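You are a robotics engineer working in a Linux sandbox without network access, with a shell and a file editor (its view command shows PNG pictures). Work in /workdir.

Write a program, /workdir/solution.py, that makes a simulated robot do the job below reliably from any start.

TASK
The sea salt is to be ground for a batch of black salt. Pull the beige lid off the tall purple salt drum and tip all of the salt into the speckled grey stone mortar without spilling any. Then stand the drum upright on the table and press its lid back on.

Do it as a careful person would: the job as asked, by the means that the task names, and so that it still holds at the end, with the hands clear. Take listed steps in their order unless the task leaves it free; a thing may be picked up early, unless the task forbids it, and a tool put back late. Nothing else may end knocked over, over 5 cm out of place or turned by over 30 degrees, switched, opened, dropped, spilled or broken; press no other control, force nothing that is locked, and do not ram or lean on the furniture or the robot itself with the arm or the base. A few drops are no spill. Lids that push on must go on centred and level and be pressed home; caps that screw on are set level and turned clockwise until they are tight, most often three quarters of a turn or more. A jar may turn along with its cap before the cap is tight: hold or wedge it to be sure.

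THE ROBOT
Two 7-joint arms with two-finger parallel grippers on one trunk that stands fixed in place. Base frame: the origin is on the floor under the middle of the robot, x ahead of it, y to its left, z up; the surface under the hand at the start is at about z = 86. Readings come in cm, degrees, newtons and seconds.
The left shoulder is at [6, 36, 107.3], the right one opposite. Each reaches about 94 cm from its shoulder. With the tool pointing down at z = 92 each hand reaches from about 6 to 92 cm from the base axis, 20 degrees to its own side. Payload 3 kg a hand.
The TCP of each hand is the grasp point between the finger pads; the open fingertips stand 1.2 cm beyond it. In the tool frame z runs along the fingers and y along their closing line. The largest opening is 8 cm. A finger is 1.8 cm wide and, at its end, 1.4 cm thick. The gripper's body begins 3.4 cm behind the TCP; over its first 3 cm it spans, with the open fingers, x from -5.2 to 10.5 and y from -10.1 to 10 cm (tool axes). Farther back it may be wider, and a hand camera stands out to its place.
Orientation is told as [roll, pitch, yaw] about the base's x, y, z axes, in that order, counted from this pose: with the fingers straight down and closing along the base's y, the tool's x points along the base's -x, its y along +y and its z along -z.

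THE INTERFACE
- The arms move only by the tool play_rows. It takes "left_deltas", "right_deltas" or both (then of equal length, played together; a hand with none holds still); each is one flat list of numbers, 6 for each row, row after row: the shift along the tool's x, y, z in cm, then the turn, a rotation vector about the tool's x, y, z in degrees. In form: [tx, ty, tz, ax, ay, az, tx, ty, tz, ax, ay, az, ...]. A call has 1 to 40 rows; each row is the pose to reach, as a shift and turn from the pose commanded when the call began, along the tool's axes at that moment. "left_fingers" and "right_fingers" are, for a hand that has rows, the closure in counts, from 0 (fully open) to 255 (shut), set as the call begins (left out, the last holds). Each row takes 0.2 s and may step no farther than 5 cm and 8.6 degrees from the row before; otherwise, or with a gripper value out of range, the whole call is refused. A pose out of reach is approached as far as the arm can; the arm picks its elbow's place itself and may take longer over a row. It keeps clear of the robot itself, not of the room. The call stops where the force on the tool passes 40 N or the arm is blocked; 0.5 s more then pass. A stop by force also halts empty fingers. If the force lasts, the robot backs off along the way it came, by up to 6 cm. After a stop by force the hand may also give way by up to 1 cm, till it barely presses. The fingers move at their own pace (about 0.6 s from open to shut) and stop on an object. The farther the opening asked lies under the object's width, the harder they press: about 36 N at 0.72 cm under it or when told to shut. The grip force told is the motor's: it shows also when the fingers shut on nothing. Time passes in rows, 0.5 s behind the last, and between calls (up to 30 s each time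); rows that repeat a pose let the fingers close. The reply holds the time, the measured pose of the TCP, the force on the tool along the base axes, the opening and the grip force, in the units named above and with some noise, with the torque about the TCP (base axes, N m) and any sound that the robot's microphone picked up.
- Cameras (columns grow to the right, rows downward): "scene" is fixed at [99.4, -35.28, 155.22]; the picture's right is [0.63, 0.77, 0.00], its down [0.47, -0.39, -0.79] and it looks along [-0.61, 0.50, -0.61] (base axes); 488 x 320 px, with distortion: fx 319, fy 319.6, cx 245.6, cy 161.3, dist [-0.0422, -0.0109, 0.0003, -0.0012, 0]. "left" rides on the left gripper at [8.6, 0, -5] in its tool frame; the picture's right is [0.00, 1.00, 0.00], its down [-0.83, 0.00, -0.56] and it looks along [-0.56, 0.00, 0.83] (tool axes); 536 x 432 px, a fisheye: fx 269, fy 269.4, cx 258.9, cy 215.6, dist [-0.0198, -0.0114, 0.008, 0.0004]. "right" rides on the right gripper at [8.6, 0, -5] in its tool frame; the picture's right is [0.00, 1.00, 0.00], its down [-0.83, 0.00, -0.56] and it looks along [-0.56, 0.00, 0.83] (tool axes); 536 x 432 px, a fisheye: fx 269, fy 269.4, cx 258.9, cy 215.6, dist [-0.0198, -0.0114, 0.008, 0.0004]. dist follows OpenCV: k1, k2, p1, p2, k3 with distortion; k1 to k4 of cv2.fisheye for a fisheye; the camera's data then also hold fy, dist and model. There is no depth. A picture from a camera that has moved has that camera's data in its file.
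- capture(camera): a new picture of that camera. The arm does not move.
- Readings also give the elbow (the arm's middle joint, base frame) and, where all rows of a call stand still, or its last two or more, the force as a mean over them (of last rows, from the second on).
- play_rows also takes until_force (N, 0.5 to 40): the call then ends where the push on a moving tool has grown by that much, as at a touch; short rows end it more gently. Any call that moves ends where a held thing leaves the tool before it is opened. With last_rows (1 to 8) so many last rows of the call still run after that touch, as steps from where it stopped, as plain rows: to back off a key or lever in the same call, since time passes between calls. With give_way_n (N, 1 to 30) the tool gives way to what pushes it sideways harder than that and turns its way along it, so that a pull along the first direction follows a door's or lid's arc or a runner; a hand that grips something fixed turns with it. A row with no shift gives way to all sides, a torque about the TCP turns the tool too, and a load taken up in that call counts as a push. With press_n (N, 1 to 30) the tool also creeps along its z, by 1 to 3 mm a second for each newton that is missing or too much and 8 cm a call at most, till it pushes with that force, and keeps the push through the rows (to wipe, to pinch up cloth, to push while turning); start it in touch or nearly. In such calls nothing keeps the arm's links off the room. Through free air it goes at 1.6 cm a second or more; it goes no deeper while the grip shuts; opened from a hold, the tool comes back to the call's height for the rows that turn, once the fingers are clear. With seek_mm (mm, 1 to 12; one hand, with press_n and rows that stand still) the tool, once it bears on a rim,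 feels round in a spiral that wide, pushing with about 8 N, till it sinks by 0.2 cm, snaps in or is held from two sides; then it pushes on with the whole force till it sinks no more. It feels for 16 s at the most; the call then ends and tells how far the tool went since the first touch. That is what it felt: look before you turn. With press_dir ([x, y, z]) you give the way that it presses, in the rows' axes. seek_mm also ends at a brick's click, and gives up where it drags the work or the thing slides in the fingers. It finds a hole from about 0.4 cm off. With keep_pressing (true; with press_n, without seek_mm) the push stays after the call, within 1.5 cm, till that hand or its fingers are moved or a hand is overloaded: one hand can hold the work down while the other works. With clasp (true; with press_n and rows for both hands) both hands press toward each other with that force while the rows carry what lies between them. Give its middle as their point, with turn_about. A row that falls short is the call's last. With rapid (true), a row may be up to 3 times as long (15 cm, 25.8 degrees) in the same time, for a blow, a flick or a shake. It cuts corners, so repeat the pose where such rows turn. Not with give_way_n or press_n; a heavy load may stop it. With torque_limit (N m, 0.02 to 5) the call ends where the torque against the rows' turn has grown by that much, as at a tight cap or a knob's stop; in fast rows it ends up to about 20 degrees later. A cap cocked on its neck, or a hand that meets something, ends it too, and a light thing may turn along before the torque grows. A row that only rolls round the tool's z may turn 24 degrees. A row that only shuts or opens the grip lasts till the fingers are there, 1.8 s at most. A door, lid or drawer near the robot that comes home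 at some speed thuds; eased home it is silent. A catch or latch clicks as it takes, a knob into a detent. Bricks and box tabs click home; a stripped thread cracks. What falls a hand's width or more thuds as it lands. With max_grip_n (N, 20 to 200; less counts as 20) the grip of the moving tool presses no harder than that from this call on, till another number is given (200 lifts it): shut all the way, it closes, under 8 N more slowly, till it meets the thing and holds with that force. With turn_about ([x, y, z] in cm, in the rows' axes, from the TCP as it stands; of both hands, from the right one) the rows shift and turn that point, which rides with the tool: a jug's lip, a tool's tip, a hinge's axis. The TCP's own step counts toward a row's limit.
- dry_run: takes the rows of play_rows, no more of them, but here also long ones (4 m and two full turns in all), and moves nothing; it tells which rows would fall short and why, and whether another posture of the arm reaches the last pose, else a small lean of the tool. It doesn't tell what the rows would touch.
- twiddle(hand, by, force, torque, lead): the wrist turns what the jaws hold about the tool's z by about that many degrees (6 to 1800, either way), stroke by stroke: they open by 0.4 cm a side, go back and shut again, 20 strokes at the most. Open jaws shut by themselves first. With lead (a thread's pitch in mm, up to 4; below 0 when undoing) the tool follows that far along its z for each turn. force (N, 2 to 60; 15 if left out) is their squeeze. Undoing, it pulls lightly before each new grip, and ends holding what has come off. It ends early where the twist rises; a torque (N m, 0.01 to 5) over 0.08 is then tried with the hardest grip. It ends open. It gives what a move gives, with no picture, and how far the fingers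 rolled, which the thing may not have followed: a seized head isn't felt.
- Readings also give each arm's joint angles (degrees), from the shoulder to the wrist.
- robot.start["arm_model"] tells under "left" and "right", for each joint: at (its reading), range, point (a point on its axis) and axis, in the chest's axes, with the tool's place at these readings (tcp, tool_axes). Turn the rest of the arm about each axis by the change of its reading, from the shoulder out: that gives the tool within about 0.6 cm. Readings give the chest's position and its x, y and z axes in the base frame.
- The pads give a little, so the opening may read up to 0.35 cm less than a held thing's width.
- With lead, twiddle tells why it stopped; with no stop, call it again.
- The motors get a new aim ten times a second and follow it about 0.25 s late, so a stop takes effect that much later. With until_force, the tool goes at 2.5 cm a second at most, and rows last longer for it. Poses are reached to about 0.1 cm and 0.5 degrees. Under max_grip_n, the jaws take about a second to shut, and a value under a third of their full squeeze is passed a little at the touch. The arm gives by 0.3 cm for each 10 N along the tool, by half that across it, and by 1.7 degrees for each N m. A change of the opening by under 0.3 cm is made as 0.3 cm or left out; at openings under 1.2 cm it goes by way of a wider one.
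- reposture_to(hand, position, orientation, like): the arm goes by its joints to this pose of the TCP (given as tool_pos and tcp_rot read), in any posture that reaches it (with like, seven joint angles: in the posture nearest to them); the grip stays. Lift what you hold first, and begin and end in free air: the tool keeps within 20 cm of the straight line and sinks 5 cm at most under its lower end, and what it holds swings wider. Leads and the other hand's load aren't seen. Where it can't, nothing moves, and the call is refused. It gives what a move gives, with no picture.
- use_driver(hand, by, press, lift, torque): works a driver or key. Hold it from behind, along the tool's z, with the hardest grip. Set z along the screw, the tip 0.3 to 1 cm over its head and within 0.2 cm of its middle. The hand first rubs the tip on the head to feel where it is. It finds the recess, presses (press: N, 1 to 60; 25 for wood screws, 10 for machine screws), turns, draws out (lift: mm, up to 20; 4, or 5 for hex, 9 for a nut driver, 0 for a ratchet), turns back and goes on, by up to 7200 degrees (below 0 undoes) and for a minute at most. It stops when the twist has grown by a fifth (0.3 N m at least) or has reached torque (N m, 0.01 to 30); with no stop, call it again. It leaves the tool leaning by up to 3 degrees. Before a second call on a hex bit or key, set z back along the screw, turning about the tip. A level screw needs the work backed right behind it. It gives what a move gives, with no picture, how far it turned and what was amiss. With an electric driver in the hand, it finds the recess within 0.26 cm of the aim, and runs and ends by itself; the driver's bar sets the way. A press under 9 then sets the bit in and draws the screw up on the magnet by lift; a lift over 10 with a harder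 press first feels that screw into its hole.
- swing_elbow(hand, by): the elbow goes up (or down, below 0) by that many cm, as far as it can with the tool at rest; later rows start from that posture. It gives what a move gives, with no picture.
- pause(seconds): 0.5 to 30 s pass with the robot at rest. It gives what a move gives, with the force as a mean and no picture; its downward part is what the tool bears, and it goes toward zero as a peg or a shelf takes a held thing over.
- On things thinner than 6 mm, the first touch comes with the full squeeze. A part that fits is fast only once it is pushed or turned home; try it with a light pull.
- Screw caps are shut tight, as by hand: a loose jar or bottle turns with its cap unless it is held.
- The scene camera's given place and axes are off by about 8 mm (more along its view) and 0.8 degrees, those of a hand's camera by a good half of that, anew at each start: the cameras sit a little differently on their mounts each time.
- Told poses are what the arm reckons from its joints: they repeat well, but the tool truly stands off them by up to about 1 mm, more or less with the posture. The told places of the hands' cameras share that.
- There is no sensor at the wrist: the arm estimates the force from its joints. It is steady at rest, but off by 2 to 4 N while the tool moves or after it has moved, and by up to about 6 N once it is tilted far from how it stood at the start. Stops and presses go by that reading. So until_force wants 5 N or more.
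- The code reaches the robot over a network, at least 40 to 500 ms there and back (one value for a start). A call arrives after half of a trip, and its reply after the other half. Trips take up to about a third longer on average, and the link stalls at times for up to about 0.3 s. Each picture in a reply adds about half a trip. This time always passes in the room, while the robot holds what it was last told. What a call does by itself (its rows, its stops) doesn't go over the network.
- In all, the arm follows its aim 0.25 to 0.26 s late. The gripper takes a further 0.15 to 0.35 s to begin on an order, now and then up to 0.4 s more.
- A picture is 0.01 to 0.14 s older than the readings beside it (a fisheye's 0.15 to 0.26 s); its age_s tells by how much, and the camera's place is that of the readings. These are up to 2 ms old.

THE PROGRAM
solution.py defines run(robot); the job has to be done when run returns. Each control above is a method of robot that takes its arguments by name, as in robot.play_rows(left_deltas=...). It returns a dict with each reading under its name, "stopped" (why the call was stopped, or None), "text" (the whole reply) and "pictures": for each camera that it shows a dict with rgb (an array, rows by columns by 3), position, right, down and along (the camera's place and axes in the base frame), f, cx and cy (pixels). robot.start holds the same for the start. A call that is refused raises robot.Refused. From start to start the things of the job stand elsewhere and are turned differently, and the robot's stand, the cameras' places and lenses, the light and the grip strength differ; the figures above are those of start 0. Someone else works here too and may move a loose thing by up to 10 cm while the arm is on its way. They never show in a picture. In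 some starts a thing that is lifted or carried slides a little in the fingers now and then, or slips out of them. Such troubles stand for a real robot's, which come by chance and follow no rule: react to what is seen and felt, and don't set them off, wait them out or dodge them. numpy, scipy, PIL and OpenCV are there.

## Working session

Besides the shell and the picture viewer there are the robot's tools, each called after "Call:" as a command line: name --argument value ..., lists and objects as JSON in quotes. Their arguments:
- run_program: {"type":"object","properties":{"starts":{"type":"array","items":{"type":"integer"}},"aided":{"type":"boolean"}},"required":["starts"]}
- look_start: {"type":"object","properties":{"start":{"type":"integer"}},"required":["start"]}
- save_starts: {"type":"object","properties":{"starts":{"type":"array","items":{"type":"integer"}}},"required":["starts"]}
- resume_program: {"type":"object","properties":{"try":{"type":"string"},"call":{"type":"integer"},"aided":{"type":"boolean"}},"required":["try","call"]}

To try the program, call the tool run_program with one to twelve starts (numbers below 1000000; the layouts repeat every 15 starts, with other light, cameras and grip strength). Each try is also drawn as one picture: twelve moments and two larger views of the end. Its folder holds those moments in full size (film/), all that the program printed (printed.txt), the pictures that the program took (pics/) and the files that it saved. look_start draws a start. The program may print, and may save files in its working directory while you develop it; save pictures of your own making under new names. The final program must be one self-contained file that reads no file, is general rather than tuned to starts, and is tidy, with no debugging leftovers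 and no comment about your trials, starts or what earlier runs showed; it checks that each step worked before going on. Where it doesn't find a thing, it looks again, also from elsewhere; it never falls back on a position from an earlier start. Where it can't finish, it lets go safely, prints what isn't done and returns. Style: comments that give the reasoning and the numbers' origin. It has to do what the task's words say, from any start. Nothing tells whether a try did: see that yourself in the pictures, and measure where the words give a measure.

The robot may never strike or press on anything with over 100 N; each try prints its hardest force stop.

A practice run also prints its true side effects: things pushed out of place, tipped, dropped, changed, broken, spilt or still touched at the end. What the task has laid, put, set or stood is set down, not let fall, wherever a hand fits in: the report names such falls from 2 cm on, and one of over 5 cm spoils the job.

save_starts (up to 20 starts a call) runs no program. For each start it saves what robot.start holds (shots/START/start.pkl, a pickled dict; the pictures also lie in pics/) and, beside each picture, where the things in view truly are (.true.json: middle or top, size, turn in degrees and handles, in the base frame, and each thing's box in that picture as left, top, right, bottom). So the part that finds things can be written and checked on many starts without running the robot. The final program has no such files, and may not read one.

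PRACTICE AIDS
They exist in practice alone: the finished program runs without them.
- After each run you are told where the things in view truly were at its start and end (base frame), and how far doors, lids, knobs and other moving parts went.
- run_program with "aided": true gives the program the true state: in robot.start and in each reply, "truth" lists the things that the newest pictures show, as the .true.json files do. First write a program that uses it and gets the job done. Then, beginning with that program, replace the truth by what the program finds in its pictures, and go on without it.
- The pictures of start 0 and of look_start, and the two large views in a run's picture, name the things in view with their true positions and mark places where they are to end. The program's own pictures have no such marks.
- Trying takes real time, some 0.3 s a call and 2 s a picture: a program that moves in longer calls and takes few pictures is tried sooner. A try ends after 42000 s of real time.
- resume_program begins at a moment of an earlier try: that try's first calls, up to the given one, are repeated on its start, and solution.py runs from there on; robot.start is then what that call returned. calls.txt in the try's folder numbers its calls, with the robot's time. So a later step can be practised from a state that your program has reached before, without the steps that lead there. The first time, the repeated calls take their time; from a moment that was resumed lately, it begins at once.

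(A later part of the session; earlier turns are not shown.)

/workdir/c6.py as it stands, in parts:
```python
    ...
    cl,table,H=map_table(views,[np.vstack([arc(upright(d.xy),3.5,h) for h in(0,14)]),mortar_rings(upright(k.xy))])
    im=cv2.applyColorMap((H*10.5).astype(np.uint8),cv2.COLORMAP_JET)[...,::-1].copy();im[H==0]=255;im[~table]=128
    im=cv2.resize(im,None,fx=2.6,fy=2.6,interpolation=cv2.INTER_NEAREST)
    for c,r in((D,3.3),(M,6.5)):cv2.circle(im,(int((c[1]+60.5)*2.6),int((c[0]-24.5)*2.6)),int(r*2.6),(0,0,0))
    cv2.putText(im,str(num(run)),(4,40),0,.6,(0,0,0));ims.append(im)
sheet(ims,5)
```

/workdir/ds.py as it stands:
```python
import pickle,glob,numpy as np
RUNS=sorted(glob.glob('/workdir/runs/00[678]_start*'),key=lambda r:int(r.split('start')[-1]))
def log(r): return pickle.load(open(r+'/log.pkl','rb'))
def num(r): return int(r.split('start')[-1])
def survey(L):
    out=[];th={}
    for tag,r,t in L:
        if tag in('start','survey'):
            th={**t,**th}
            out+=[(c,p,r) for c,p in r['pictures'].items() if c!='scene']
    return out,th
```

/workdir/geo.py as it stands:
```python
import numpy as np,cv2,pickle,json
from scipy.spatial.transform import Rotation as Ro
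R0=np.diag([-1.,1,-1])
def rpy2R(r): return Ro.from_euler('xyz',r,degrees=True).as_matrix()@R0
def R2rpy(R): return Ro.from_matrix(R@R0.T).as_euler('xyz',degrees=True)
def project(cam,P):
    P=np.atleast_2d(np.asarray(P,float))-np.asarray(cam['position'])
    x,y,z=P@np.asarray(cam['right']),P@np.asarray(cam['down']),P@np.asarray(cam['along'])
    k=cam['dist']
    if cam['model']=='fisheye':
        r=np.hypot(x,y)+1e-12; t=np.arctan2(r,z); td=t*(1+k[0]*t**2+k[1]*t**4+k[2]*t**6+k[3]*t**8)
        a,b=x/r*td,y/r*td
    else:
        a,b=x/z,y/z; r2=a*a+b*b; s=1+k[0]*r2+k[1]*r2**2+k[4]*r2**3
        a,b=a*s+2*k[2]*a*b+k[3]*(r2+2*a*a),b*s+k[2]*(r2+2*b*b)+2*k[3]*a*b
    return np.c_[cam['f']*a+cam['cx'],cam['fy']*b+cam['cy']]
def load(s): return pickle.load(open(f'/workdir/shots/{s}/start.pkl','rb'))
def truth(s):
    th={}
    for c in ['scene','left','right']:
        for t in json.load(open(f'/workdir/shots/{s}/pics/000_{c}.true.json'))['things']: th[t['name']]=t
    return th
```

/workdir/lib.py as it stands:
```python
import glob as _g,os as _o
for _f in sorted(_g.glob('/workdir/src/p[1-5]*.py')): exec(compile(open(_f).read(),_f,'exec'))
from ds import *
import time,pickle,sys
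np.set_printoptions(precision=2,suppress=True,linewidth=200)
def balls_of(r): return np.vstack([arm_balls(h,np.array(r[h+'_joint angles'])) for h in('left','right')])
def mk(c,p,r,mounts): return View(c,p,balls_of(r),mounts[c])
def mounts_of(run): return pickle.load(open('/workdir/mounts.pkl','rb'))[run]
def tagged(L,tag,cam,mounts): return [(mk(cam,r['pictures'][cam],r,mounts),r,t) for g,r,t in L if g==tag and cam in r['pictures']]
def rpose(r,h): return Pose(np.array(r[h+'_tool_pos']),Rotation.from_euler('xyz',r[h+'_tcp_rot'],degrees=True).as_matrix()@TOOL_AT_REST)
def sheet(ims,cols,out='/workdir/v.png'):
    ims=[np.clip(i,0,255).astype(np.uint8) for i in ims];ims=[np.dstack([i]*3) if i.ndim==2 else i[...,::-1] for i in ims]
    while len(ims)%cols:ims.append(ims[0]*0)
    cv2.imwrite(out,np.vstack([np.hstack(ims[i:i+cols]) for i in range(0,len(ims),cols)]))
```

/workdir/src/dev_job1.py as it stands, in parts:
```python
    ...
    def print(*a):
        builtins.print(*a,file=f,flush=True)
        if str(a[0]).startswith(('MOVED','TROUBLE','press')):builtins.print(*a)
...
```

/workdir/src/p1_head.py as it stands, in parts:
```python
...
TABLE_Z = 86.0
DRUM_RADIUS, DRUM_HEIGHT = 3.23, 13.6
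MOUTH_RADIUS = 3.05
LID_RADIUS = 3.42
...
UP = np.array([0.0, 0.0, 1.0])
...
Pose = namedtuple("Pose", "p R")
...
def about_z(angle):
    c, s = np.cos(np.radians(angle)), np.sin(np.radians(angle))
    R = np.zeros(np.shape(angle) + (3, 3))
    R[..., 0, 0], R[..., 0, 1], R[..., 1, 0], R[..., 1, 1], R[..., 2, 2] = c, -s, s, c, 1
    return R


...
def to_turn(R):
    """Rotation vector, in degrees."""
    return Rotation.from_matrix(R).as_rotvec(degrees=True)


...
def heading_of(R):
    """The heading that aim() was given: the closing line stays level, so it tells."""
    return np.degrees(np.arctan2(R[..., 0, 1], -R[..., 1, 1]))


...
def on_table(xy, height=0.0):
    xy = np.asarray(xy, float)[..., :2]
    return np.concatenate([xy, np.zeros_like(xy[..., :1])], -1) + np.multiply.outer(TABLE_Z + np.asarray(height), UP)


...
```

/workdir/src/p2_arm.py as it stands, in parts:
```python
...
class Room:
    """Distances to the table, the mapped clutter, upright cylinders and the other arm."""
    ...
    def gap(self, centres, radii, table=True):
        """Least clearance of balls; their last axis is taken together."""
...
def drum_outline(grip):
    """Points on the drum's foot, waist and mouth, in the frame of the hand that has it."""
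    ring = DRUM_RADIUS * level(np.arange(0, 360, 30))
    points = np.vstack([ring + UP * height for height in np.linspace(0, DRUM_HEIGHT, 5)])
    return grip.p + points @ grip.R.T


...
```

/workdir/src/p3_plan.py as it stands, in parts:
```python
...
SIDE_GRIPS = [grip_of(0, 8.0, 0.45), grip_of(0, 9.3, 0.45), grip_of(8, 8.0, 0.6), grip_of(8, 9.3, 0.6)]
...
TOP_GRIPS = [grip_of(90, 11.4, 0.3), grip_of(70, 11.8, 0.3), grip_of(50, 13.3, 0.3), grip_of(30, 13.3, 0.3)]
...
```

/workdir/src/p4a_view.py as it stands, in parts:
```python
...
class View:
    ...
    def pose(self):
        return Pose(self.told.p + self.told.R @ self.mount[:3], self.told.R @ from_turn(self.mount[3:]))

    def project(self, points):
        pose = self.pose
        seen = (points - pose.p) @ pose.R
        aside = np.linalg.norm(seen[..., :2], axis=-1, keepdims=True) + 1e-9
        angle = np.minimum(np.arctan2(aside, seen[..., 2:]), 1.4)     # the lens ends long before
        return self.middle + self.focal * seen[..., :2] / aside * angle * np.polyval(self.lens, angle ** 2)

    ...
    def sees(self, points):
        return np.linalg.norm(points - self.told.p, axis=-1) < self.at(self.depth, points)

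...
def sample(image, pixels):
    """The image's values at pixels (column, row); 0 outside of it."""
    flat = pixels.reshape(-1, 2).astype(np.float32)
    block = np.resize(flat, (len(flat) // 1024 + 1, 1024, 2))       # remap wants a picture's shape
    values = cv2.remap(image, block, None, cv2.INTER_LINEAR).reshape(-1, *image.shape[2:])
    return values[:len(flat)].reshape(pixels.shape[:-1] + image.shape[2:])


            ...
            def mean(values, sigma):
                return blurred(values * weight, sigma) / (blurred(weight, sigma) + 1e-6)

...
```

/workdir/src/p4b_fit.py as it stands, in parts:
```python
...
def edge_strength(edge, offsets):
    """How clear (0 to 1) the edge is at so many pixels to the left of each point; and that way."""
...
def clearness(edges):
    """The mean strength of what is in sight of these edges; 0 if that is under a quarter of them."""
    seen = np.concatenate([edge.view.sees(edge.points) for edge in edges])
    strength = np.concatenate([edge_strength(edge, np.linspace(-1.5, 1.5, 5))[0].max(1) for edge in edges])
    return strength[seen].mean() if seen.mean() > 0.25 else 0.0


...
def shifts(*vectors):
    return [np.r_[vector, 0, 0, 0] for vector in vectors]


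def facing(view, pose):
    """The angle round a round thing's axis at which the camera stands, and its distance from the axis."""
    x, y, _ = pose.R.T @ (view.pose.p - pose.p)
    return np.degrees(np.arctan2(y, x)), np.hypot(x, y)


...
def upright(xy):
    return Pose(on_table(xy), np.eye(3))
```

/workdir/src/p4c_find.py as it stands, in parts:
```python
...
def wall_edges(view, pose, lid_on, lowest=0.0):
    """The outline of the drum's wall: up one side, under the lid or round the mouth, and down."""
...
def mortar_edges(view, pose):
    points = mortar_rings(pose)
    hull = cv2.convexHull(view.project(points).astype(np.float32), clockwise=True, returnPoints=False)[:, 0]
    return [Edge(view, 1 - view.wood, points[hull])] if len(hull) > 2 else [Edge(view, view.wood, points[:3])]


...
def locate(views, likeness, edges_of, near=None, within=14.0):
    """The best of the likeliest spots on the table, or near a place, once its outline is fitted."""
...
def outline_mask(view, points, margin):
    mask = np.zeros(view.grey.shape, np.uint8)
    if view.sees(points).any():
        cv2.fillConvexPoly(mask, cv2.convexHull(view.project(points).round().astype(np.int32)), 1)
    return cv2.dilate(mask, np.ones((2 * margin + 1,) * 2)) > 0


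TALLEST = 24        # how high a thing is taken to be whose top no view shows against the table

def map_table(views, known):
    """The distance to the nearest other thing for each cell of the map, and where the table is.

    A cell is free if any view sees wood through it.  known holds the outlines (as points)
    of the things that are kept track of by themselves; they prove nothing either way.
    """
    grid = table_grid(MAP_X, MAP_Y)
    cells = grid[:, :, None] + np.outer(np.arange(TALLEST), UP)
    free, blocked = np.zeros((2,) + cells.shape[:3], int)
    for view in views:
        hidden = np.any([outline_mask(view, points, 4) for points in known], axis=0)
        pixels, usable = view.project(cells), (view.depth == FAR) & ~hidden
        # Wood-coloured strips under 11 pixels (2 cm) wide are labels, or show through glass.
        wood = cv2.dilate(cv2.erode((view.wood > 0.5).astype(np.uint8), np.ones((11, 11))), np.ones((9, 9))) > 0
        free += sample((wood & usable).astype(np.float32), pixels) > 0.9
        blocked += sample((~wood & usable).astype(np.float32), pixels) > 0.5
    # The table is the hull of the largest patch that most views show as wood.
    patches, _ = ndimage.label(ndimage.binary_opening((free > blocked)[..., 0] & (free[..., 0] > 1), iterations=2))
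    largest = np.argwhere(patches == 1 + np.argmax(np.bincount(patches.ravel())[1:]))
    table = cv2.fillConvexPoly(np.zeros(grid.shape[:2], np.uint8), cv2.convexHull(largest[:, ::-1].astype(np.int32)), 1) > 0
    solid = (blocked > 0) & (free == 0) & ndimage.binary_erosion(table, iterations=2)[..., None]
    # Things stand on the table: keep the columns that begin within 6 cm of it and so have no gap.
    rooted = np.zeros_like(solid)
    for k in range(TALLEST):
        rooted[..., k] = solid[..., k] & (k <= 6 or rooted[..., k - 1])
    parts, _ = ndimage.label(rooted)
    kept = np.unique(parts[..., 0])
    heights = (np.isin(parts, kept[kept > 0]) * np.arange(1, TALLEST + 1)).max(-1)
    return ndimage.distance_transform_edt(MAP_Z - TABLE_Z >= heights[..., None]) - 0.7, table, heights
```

View /workdir/v.png

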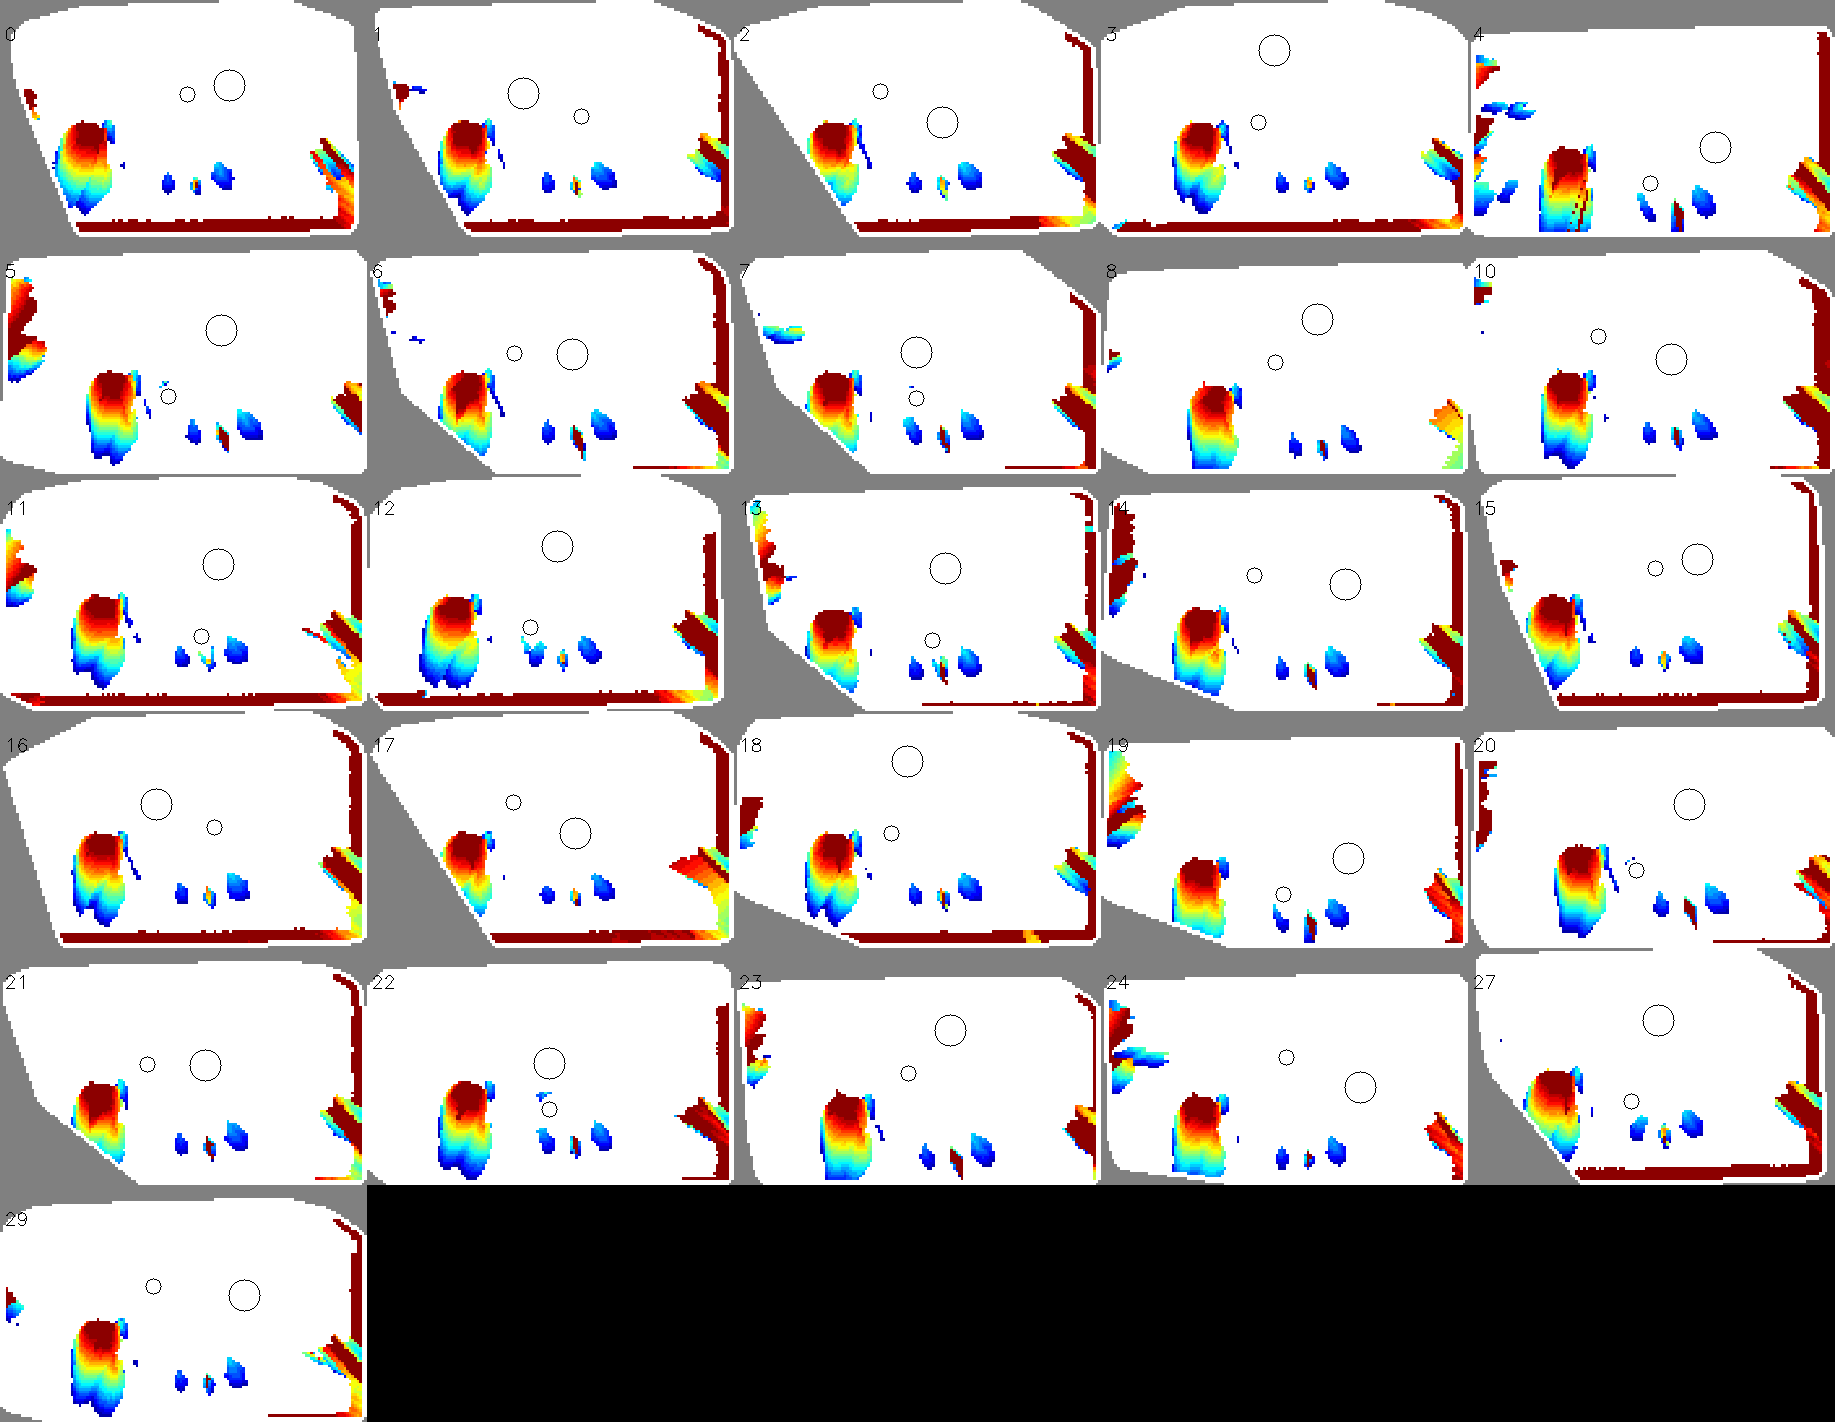

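```bash
cd /workdir/src; python3 - <<'E'
s=open('p4c_find.py').read()
a=s.index("    free, blocked = np.zeros");b=s.index("    parts, _ =")
s=s[:a]+'''    free, blocked = [], []
    for view in views:
        hidden = np.any([outline_mask(view, points, 4) for points in known], axis=0)
        pixels, usable = view.project(cells), (view.depth == FAR) & ~hidden
        # Wood-coloured strips under 11 pixels (2 cm) wide are labels, or show through glass.
        wood = cv2.dilate(cv2.erode((view.wood > 0.5).astype(np.uint8), np.ones((11, 11))), np.ones((9, 9))) > 0
        free.append(sample((wood & usable).astype(np.float32), pixels) > 0.9)
        blocked.append(sample((~wood & usable).astype(np.float32), pixels) > 0.5)
    # The table is the rectangle round the largest patch that most views show as wood.
    votes = np.sum(free, axis=0)[..., 0] - np.sum(blocked, axis=0)[..., 0]
    patches, _ = ndimage.label(ndimage.binary_opening(votes > 0, iterations=2))
    largest = grid[patches == 1 + np.argmax(np.bincount(patches.ravel())[1:])]
    table = cv2.minAreaRect(largest[:, :2].astype(np.float32))
    covers_table = np.zeros(cells.shape[:3], bool)
    for view, hit in zip(views, blocked):
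        eye = view.pose.p
        behind = eye + (cells - eye) * (eye[2] - TABLE_Z) / (eye[2] - cells[..., 2:])
        covers_table |= hit & (inside(table, behind) > 2.0)
    # Things stand on the table: keep columns that hide it from within 6 cm and have no gap from there.
    rooted = np.any(blocked, axis=0) & ~np.any(free, axis=0)
    for k in range(TALLEST):
        rooted[..., k] &= (covers_table[..., k] if k <= 6 else False) | (rooted[..., k - 1] if k else False)
'''+s[b:]
s=s.replace("TALLEST = 24 ",'''def inside(rectangle, points):
    """How far points lie within the nearest side of a rectangle, as OpenCV gives one."""
    middle, size, angle = rectangle
    return (np.divide(size, 2) - np.abs((points[..., :2] - middle) @ about_z(angle)[:2, :2])).min(-1)


TALLEST = 24 ''')
open('p4c_find.py','w').write(s)
E
cd ..; python3 - <<'E'
s=open('c6.py').read()
s=s.replace("im[~table]=128","im[inside(table,g)<0]=128")
s=s.replace("    im=cv2.applyColorMap","""    o=np.array(th['oak table']['top'][:2])-[71.2,-13.6];R=Room(cl)
    chk=[max(R.gap(p[None],0.,table=False) for h,r in prof for p in arc(upright(o+c),r,h)) for c,prof in(((79.6,-27.5),((8,9.3),(16,8),(20,1))),((96.5,15.4),((3,2.2),(13,2.2))),((92.7,25.2),((3.5,4),)),((94.2,-21.9),((8.5,5),)))]
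    print(num(run),np.array(chk),np.round(table[0]),np.round(table[1]),round(table[2]))
    im=cv2.applyColorMap""").replace("fx=2.6,fy=2.6","fx=2,fy=2").replace("*2.6","*2").replace("sheet(ims,5)","sheet(ims,6)")
open('c6.py','w').write(s)
E
python3 c6.py
```

```text
0 [1.1  2.15 1.36 0.4 ] [71. 10.] [ 90. 133.] 2
1 [0.88 1.13 1.52 0.4 ] [70. 11.] [ 89. 140.] 1
2 [1.   1.74 1.62 0.65] [71. 10.] [ 89. 141.] 1
3 [1.42 2.18 1.62 0.65] [70. 10.] [140.  90.] 90
4 [0.92 0.37 1.47 0.44] [75. 10.] [140.  80.] 90
5 [0.82 0.37 1.62 0.4 ] [72. 10.] [140.  85.] 90
6 [1.02 0.37 1.57 0.4 ] [72. 10.] [ 85. 140.] 0
7 [1.   1.86 1.62 0.4 ] [72. 10.] [140.  85.] 90
8 [1.1  1.9  1.62 0.65] [75. 10.] [140.  80.] 90
10 [1.   1.9  1.62 0.4 ] [72. 10.] [ 85. 140.] 0
11 [0.88 1.9  1.29 0.4 ] [70. 10.] [140.  90.] 90
12 [1.   1.9  1.62 0.4 ] [70.  8.] [ 89. 137.] 1
13 [1.   1.86 1.62 0.4 ] [72. 12.] [137.  85.] 90
14 [0.88 0.9  1.18 0.4 ] [72. 10.] [140.  85.] 90
15 [0.73 1.9  1.57 0.4 ] [70. 10.] [ 89. 134.] 1
16 [0.92 1.9  1.18 0.4 ] [70. 10.] [ 89. 140.] 1
17 [1.38 1.9  1.62 0.44] [70. 10.] [ 90. 141.] 1
18 [1.   1.86 1.18 0.55] [70. 10.] [140.  90.] 90
19 [1.1  0.69 1.62 0.9 ] [75. 10.] [140.  80.] 90
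20 [0.94 0.9  1.52 0.44] [73. 10.] [ 84. 140.] 0
21 [1.   1.69 1.6  0.4 ] [72. 10.] [140.  85.] 90
22 [1.02 1.9  1.62 0.4 ] [72. 10.] [140.  85.] 90
23 [0.94 0.37 1.23 0.44] [75. 10.] [ 79. 140.] 0
24 [1.42 2.56 1.46 0.91] [74. 10.] [140.  81.] 90
27 [1.1  1.8  1.62 0.4 ] [70.  8.] [ 90. 136.] 1
29 [1.09 2.83 1.62 0.4 ] [73. 10.] [140.  85.] 90
```

View /workdir/v.png

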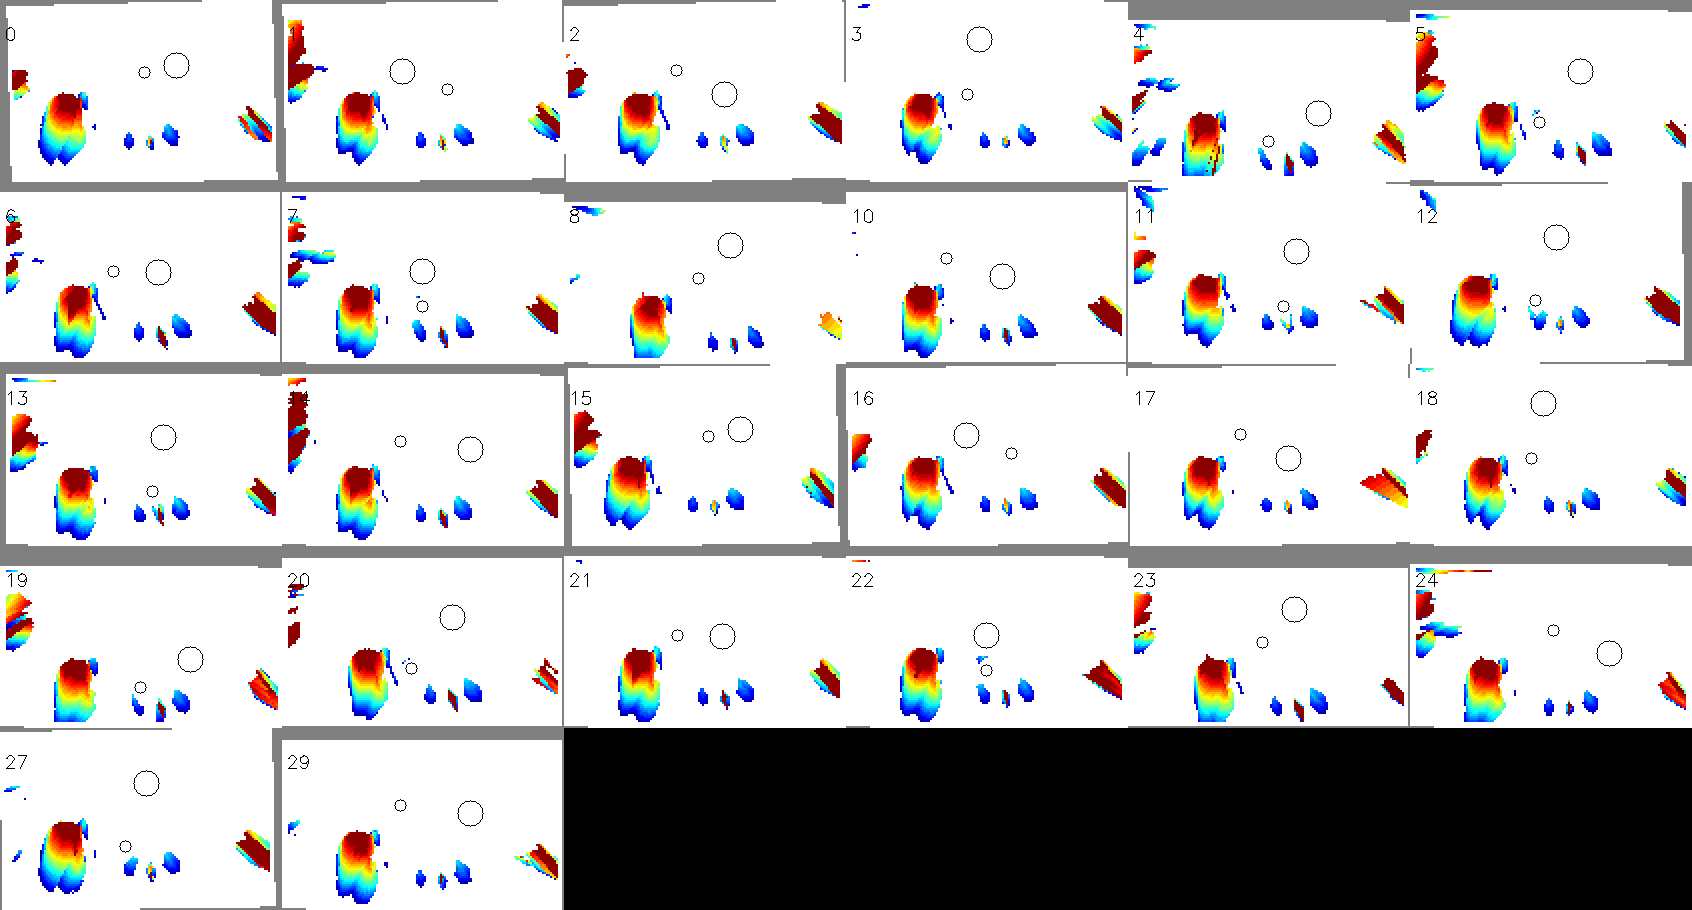

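```bash
cd /workdir/src; python3 - <<'E'
s=open('p4c_find.py').read()
a=s.index("    # Things stand on the table");b=s.index("    return ndimage.distance")
s=s[:a]+'''    # Things stand on the table: keep the columns that hide it from within 6 cm of it, up to
    # their first gap of over 4 cm.  Cells at a thing's side are easily lost, so widen by one.
    solid = np.any(blocked, axis=0) & ~np.any(free, axis=0)
    heights = np.zeros(grid.shape[:2])
    for k in range(TALLEST):
        heights[solid[..., k] & ((k <= 6) & covers_table[..., k] | (heights > max(k - 5, 0)))] = k + 1
    parts, _ = ndimage.label(heights > 0)
    heights = ndimage.maximum_filter(heights * np.isin(parts, parts[solid[..., 0]]), 3)
'''+s[b:]
s=s.replace("- 0.7, table, heights","- 0.5, table, heights")
open('p4c_find.py','w').write(s)
E
cd ..; python3 c6.py | cut -c1-30 | paste - - -; python3 -c "
from geo import *
t=truth(0)
for n in ('pepper grinder','grinder head','glass ramekin','teaspoon','iron cauldron'):print(t.get(n))"
```

```text
0 [ 0.3   0.77  0.92 -0.4 ] [7	1 [-0.15  0.1   1.06 -0.4 ] [7	2 [ 0.2   0.1   1.14 -0.2 ] [7
3 [ 0.55  1.03  1.14 -0.2 ] [7	4 [ 0.12 -0.5   1.06 -0.4 ] [7	5 [-0.06 -0.5   1.14 -0.4 ] [7
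6 [ 0.22 -0.5   1.14 -0.4 ] [7	7 [ 0.2  -0.5   1.14 -0.4 ] [7	8 [ 0.3   0.77  1.14 -0.2 ] [7
10 [ 0.2   0.1   1.14 -0.4 ] [	11 [ 0.05  0.1   0.91 -0.4 ] [	12 [ 0.2   0.1   1.14 -0.39] [
13 [ 0.2   0.75  1.14 -0.4 ] [	14 [ 0.05 -0.5   0.75 -0.4 ] [	15 [-0.15  0.1   1.14 -0.4 ] [
16 [ 0.12  0.1   0.91 -0.4 ] [	17 [ 0.55  0.77  1.14 -0.4 ] [	18 [ 0.2  -0.5   0.75 -0.37] [
19 [ 0.3  -0.5   1.14  0.01] [	20 [ 0.09 -0.5   1.06 -0.35] [	21 [ 0.2  -0.5   1.14 -0.4 ] [
22 [ 0.22  0.77  1.14 -0.4 ] [	23 [ 0.09 -0.5   0.75 -0.4 ] [	24 [ 0.55  1.1   1.06 -0.03] [
27 [ 0.3  -0.5   1.14 -0.4 ] [	29 [ 0.09  1.1   1.14 -0.4 ] [	
None
None
None
None
{'name': 'iron cauldron', 'centre': [79.6, -27.5, 94.3], 'size': [19.3, 18.0, 16.6], 'yaw': -132.0, 'tilt': 0, 'foot_top_z': [86.0, 102.6], 'box': [128, 197, 233, 303]}
```

View /workdir/v.png

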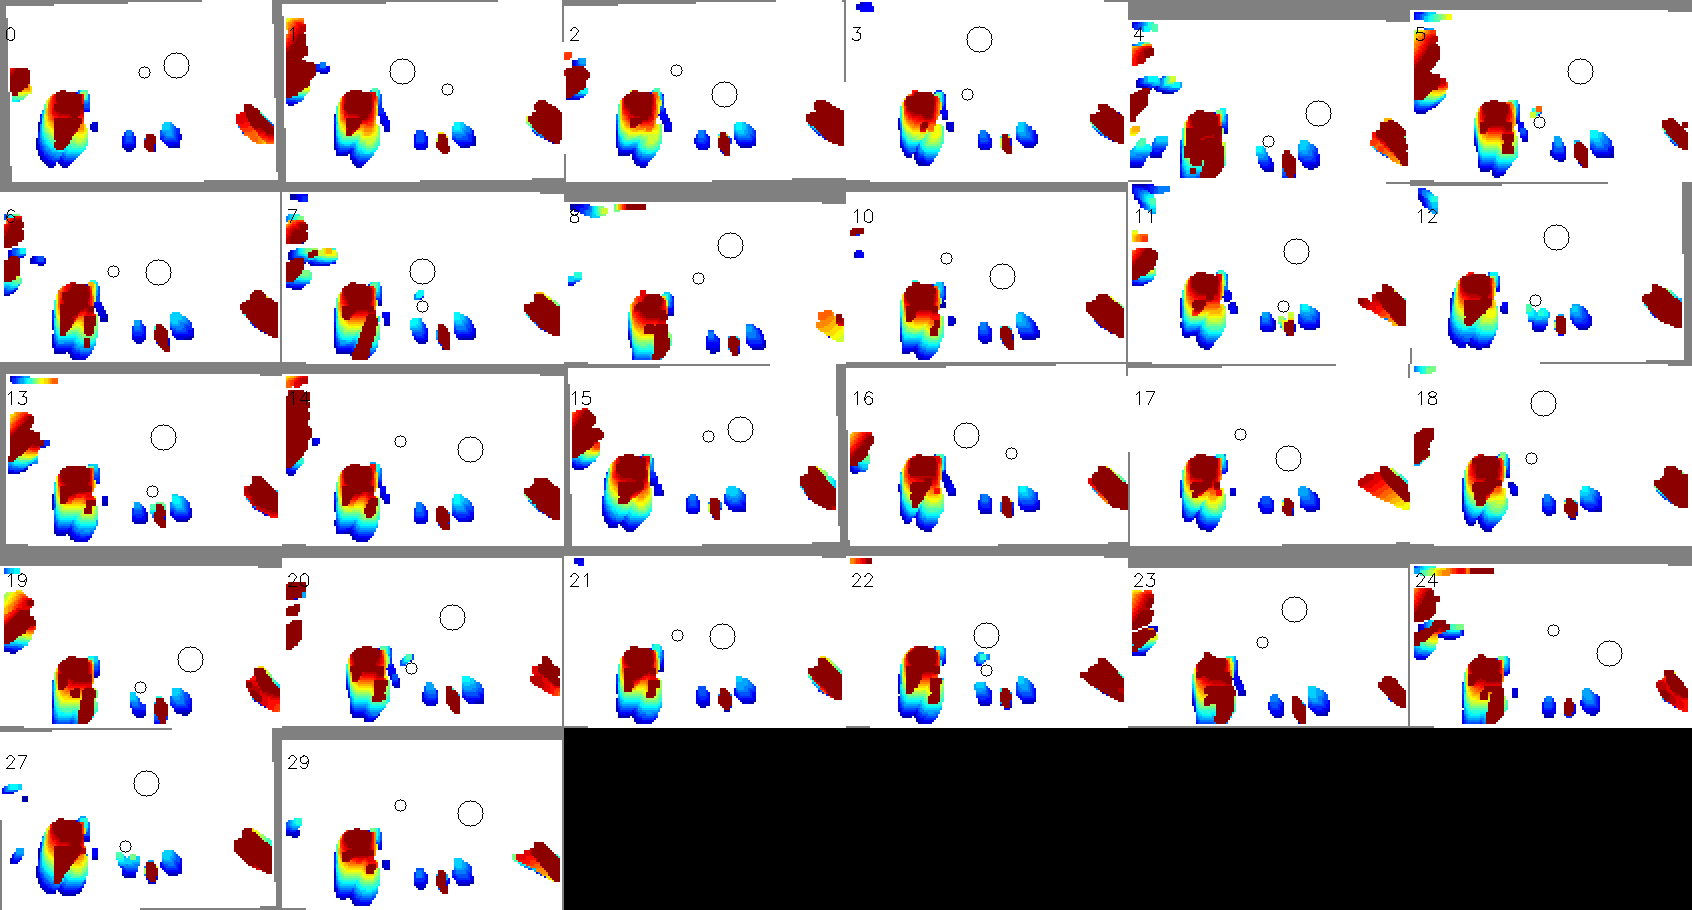

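```bash
cd /workdir/src; sed -i 's/solid = np.any(blocked, axis=0) & ~np.any(free, axis=0)/solid = (np.sum(blocked, axis=0) > 1) \& ~np.any(free, axis=0)/' p4c_find.py
cat > p4d_hand.py <<'E'
def measure_grip(view, tool, grip, lid_on):
    """How the drum sits in the hand now, and how clear that is.

    Between flat pads it can slide along them and turn about the closing line, no more.
    """
    x, y, z = tool.R.T
    drum = Pose(tool.p + tool.R @ grip.p, tool.R @ grip.R)
    turn = np.r_[np.cross(np.radians(10) * y, drum.p - tool.p), 10 * y]
    drum, clear = fit(drum, lambda pose: wall_edges(view, pose, lid_on, lowest=7.0), shifts(x, 0.3 * y, z) + [turn])
    foot = tool.R.T @ (drum.p - tool.p)
    return Pose(foot * [1, 0, 1], tool.R.T @ drum.R), clear       # what shows along y is the camera's error


def lid_edges(view, pose):
    """The lid's outline from above; it is the colour of the table, only a little paler."""
    return [Edge(view, 3 * np.log(view.rgb + 20), arc(pose, LID_RADIUS, 0.2))]


def mouth_edges(view, pose):
    return [Edge(view, view.purple, arc(pose, MOUTH_RADIUS, DRUM_HEIGHT)[::-1])]


E
cd ..; cat > c8.py <<'E'
from lib import *
S={}
def add(k,n,*v): S.setdefault(k,[]).append(np.r_[n,np.hstack(v)])
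for run in RUNS:
    L=log(run);m=mounts_of(run);n=num(run);M=np.array(survey(L)[1]['mortar']['centre'][:2])
    de=lambda v,p:wall_edges(v,p,True)
    for tag in('hover','near'):
        for v,r,th in tagged(L,tag,'left',m):
            D=np.array(th['salt drum']['centre'][:2]);F=about_z(heading_of(rpose(r,'left').R))[:2,:2]
            s=locate([v],drum_likeness,de,D+[.4,-.3],2);add(tag,n,F.T@(s.xy-D),s.likeness,s.clearness,clearness(de(v,upright(D+F@[1.5,0]))),clearness(de(v,upright(D+F@[0,1]))))
    for tag,lid in(('gripped',1),('stood',1),('open',0),('pour_look',0),('pour85',0),('back',0)):
        for v,r,th in tagged(L,tag,'left',m)[-1:]:
            T=rpose(r,'left')
            if 'salt drum' not in th: continue
            c=T.R.T@(np.array(th['salt drum']['centre'])-T.p)
            if tag=='gripped': g0=min(SIDE_GRIPS+TOP_GRIPS,key=lambda g:np.linalg.norm(g.p+g.R[:,2]*6.8-c)+np.abs(g.R[:,2]-T.R[2]).sum())
            g,cl=measure_grip(v,T,g0,lid);add(tag,n,(g.p+g.R[:,2]*6.8-c)[::2],to_turn(g.R@g0.R.T)[1],cl)
            if tag in('pour_look','pour85'):
                v.depth[outline_mask(v,T.p+drum_outline(g)@T.R.T,8)]=0
                s=locate([v],mortar_likeness,mortar_edges,M+[3,4]);add(tag+' mortar',n,s.xy-M,s.likeness,s.clearness)
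    for tag in('full','empty'):
        for v,r,th in tagged(L,tag,'right',m):
            if 'salt drum lid' not in th: continue
            T=rpose(r,'right');D=np.array(th['salt drum']['centre'][:2]);Ld=np.array(th['salt drum lid']['centre']);F=about_z(heading_of(T.R))
            p,s=fit(upright(D+[.5,.5]),lambda p:mouth_edges(v,p),shifts(*np.eye(3)*[1.5,1.5,.5]))
            q,s2=fit(Pose(T.p+.3*T.R[:,2]+.45*UP,np.eye(3)),lambda p:lid_edges(v,p),shifts(*np.eye(3)*[.6,.6,1]))
            add(tag,n,F.T@((p.p-q.p)-(on_table(D)-Ld)),s,s2)
for k,a in S.items():
    a=np.array(a);print(k,len(a));print('   mean',a[:,1:].mean(0),'sd',a[:,1:].std(0));print('   min ',a[:,1:].min(0),a[a[:,1:].argmin(0),0].astype(int),'max',a[:,1:].max(0),a[a[:,1:].argmax(0),0].astype(int))
E
python3 c8.py
```

```text
hover 29
   mean [-0.12 -0.06  0.28  0.51  0.04  0.1 ] sd [0.18 0.08 0.13 0.09 0.03 0.05]
   min  [-0.58 -0.24  0.03  0.26  0.    0.03] [ 7 15 11 11  0  4] max [0.13 0.11 0.61 0.74 0.15 0.24] [ 6 16 15 15 15 21]
near 29
   mean [ 0.15 -0.11  0.54  0.56  0.08  0.13] sd [0.63 0.56 0.1  0.15 0.04 0.02]
   min  [-0.76 -2.56  0.33  0.19  0.02  0.1 ] [27 10  6 10 18 27] max [2.31 1.16 0.72 0.76 0.15 0.16] [ 0  0 15 15 29 21]
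gripped 26
   mean [-0.75 -0.27 -3.12  0.51] sd [0.52 0.29 2.48 0.08]
   min  [-1.39 -0.74 -6.18  0.29] [23  7 20 22] max [0.18 0.67 4.36 0.69] [27 11 11 21]
stood 24
   mean [-0.76 -0.29 -3.48  0.53] sd [0.56 0.19 2.01 0.06]
   min  [-1.43 -0.7  -6.39  0.36] [23 27 11 22] max [0.46 0.06 0.84 0.72] [22 21 21 21]
open 23
   mean [-0.01 -0.12  0.09  0.61] sd [0.09 0.18 0.36 0.06]
   min  [-0.2  -0.55 -0.74  0.45] [23 27 22 23] max [0.25 0.32 0.75 0.73] [27 13 13  3]
pour_look 21
   mean [-0.   -0.1  -0.09  0.69] sd [0.1  0.18 0.21 0.05]
   min  [-0.14 -0.48 -0.42  0.59] [11 27 24 23] max [0.26 0.2  0.36 0.77] [27 13 13 22]
pour_look mortar 21
   mean [ 0.06 -0.41  0.81  0.52] sd [0.24 0.23 0.07 0.07]
   min  [-0.37 -0.8   0.58  0.36] [6 6 1 1] max [0.37 0.19 0.89 0.66] [ 4 22  4 13]
pour85 21
   mean [-0.01 -0.07  0.12  0.66] sd [0.09 0.16 0.18 0.06]
   min  [-0.14 -0.45 -0.32  0.55] [ 1 27 23 27] max [0.2  0.2  0.63 0.77] [27 13 29 14]
pour85 mortar 21
   mean [-0.12  0.08  0.69  0.49] sd [0.38 0.39 0.13 0.04]
   min  [-0.76 -0.47  0.48  0.41] [24 20 15 20] max [0.46 0.79 0.87 0.54] [ 4 27 19 14]
back 21
   mean [-0.02 -0.12  0.55  0.63] sd [0.08 0.17 1.48 0.06]
   min  [-0.14 -0.54 -0.25  0.5 ] [13 27 24 23] max [0.2  0.17 6.91 0.74] [27 23  4 19]
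full 23
   mean [0.09 0.   0.02 0.82 0.89] sd [0.07 0.06 0.09 0.09 0.07]
   min  [-0.05 -0.13 -0.28  0.61  0.67] [19  6  8  6  6] max [0.23 0.09 0.15 0.93 0.97] [24  8 16 18  3]
empty 21
   mean [0.1  0.   0.08 0.81 0.88] sd [0.22 0.06 0.1  0.1  0.07]
   min  [-0.06 -0.09 -0.18  0.58  0.68] [23 22  3  4  6] max [1.06 0.11 0.25 0.92 0.97] [ 4  0 11 18 17]
```

```bash
cd /workdir; cat > c9.py <<'E'
from lib import *
ims=[];acc=0
def show(v,edges,img=None):
    im=(v.rgb if img is None else np.dstack([img*255]*3)).copy()
    for e in edges:
        for u,s in zip(v.project(e.points),v.sees(e.points)): cv2.circle(im,(int(u[0]+.5),int(u[1]+.5)),1,(0,255,0) if s else (255,0,0),-1)
    return im[:400,40:520]
RS,HS=np.arange(3.25,3.56,.05),np.arange(13.,13.45,.05)
for run in RUNS:
    L=log(run);m=mounts_of(run);n=num(run);M=np.array(survey(L)[1]['mortar']['centre'][:2])
    o=tagged(L,'open','left',m)
    if not o: continue
    v,r,th=o[0];T=rpose(r,'left');c=T.R.T@(np.array(th['salt drum']['centre'])-T.p);g0=min(SIDE_GRIPS,key=lambda g:np.linalg.norm(g.p+g.R[:,2]*6.8-c)+np.abs(g.R[:,2]-T.R[2]).sum())
    P,_=fit(Pose(T.p+T.R@g0.p,T.R@g0.R),lambda p:wall_edges(v,p,False,7),shifts(*np.eye(3)))
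    v,r,th=tagged(L,'stood','left',m)[-1];a,d=facing(v,P);img=(v.purple+1-v.wood)/2
    acc=acc+np.array([[edge_strength(Edge(v,img,arc(P,R,H,a+45,a-45,24)),np.linspace(-1,1,3))[0].mean() for H in HS] for R in RS])
    if n in(23,22):
        ims+=[show(v,wall_edges(v,P,True,7),img)]
        v,r,th=tagged(L,'near','left',m)[-1];ims+=[show(v,wall_edges(v,upright(th['salt drum']['centre'][:2]),True),(v.purple+1-v.wood)/2)]
        v,r,th=tagged(L,'pour_look','left',m)[-1];ims+=[show(v,mortar_edges(v,upright(M))),show(v,mortar_edges(v,upright(M)),v.wood)]
print(HS);print(np.c_[RS,acc/23]);sheet(ims,4)
E
python3 c9.py
```

```text
[13.   13.05 13.1  13.15 13.2  13.25 13.3  13.35 13.4 ]
[[3.25 0.19 0.29 0.31 0.24 0.14 0.07 0.05 0.04 0.04]
 [3.3  0.11 0.13 0.22 0.31 0.29 0.2  0.11 0.06 0.05]
 [3.35 0.23 0.16 0.12 0.15 0.25 0.31 0.26 0.16 0.09]
 [3.4  0.33 0.27 0.19 0.14 0.13 0.17 0.27 0.29 0.21]
 [3.45 0.19 0.26 0.27 0.22 0.16 0.12 0.13 0.19 0.26]
 [3.5  0.04 0.1  0.18 0.22 0.22 0.18 0.14 0.12 0.15]
 [3.55 0.01 0.01 0.05 0.12 0.17 0.19 0.19 0.16 0.12]]
```

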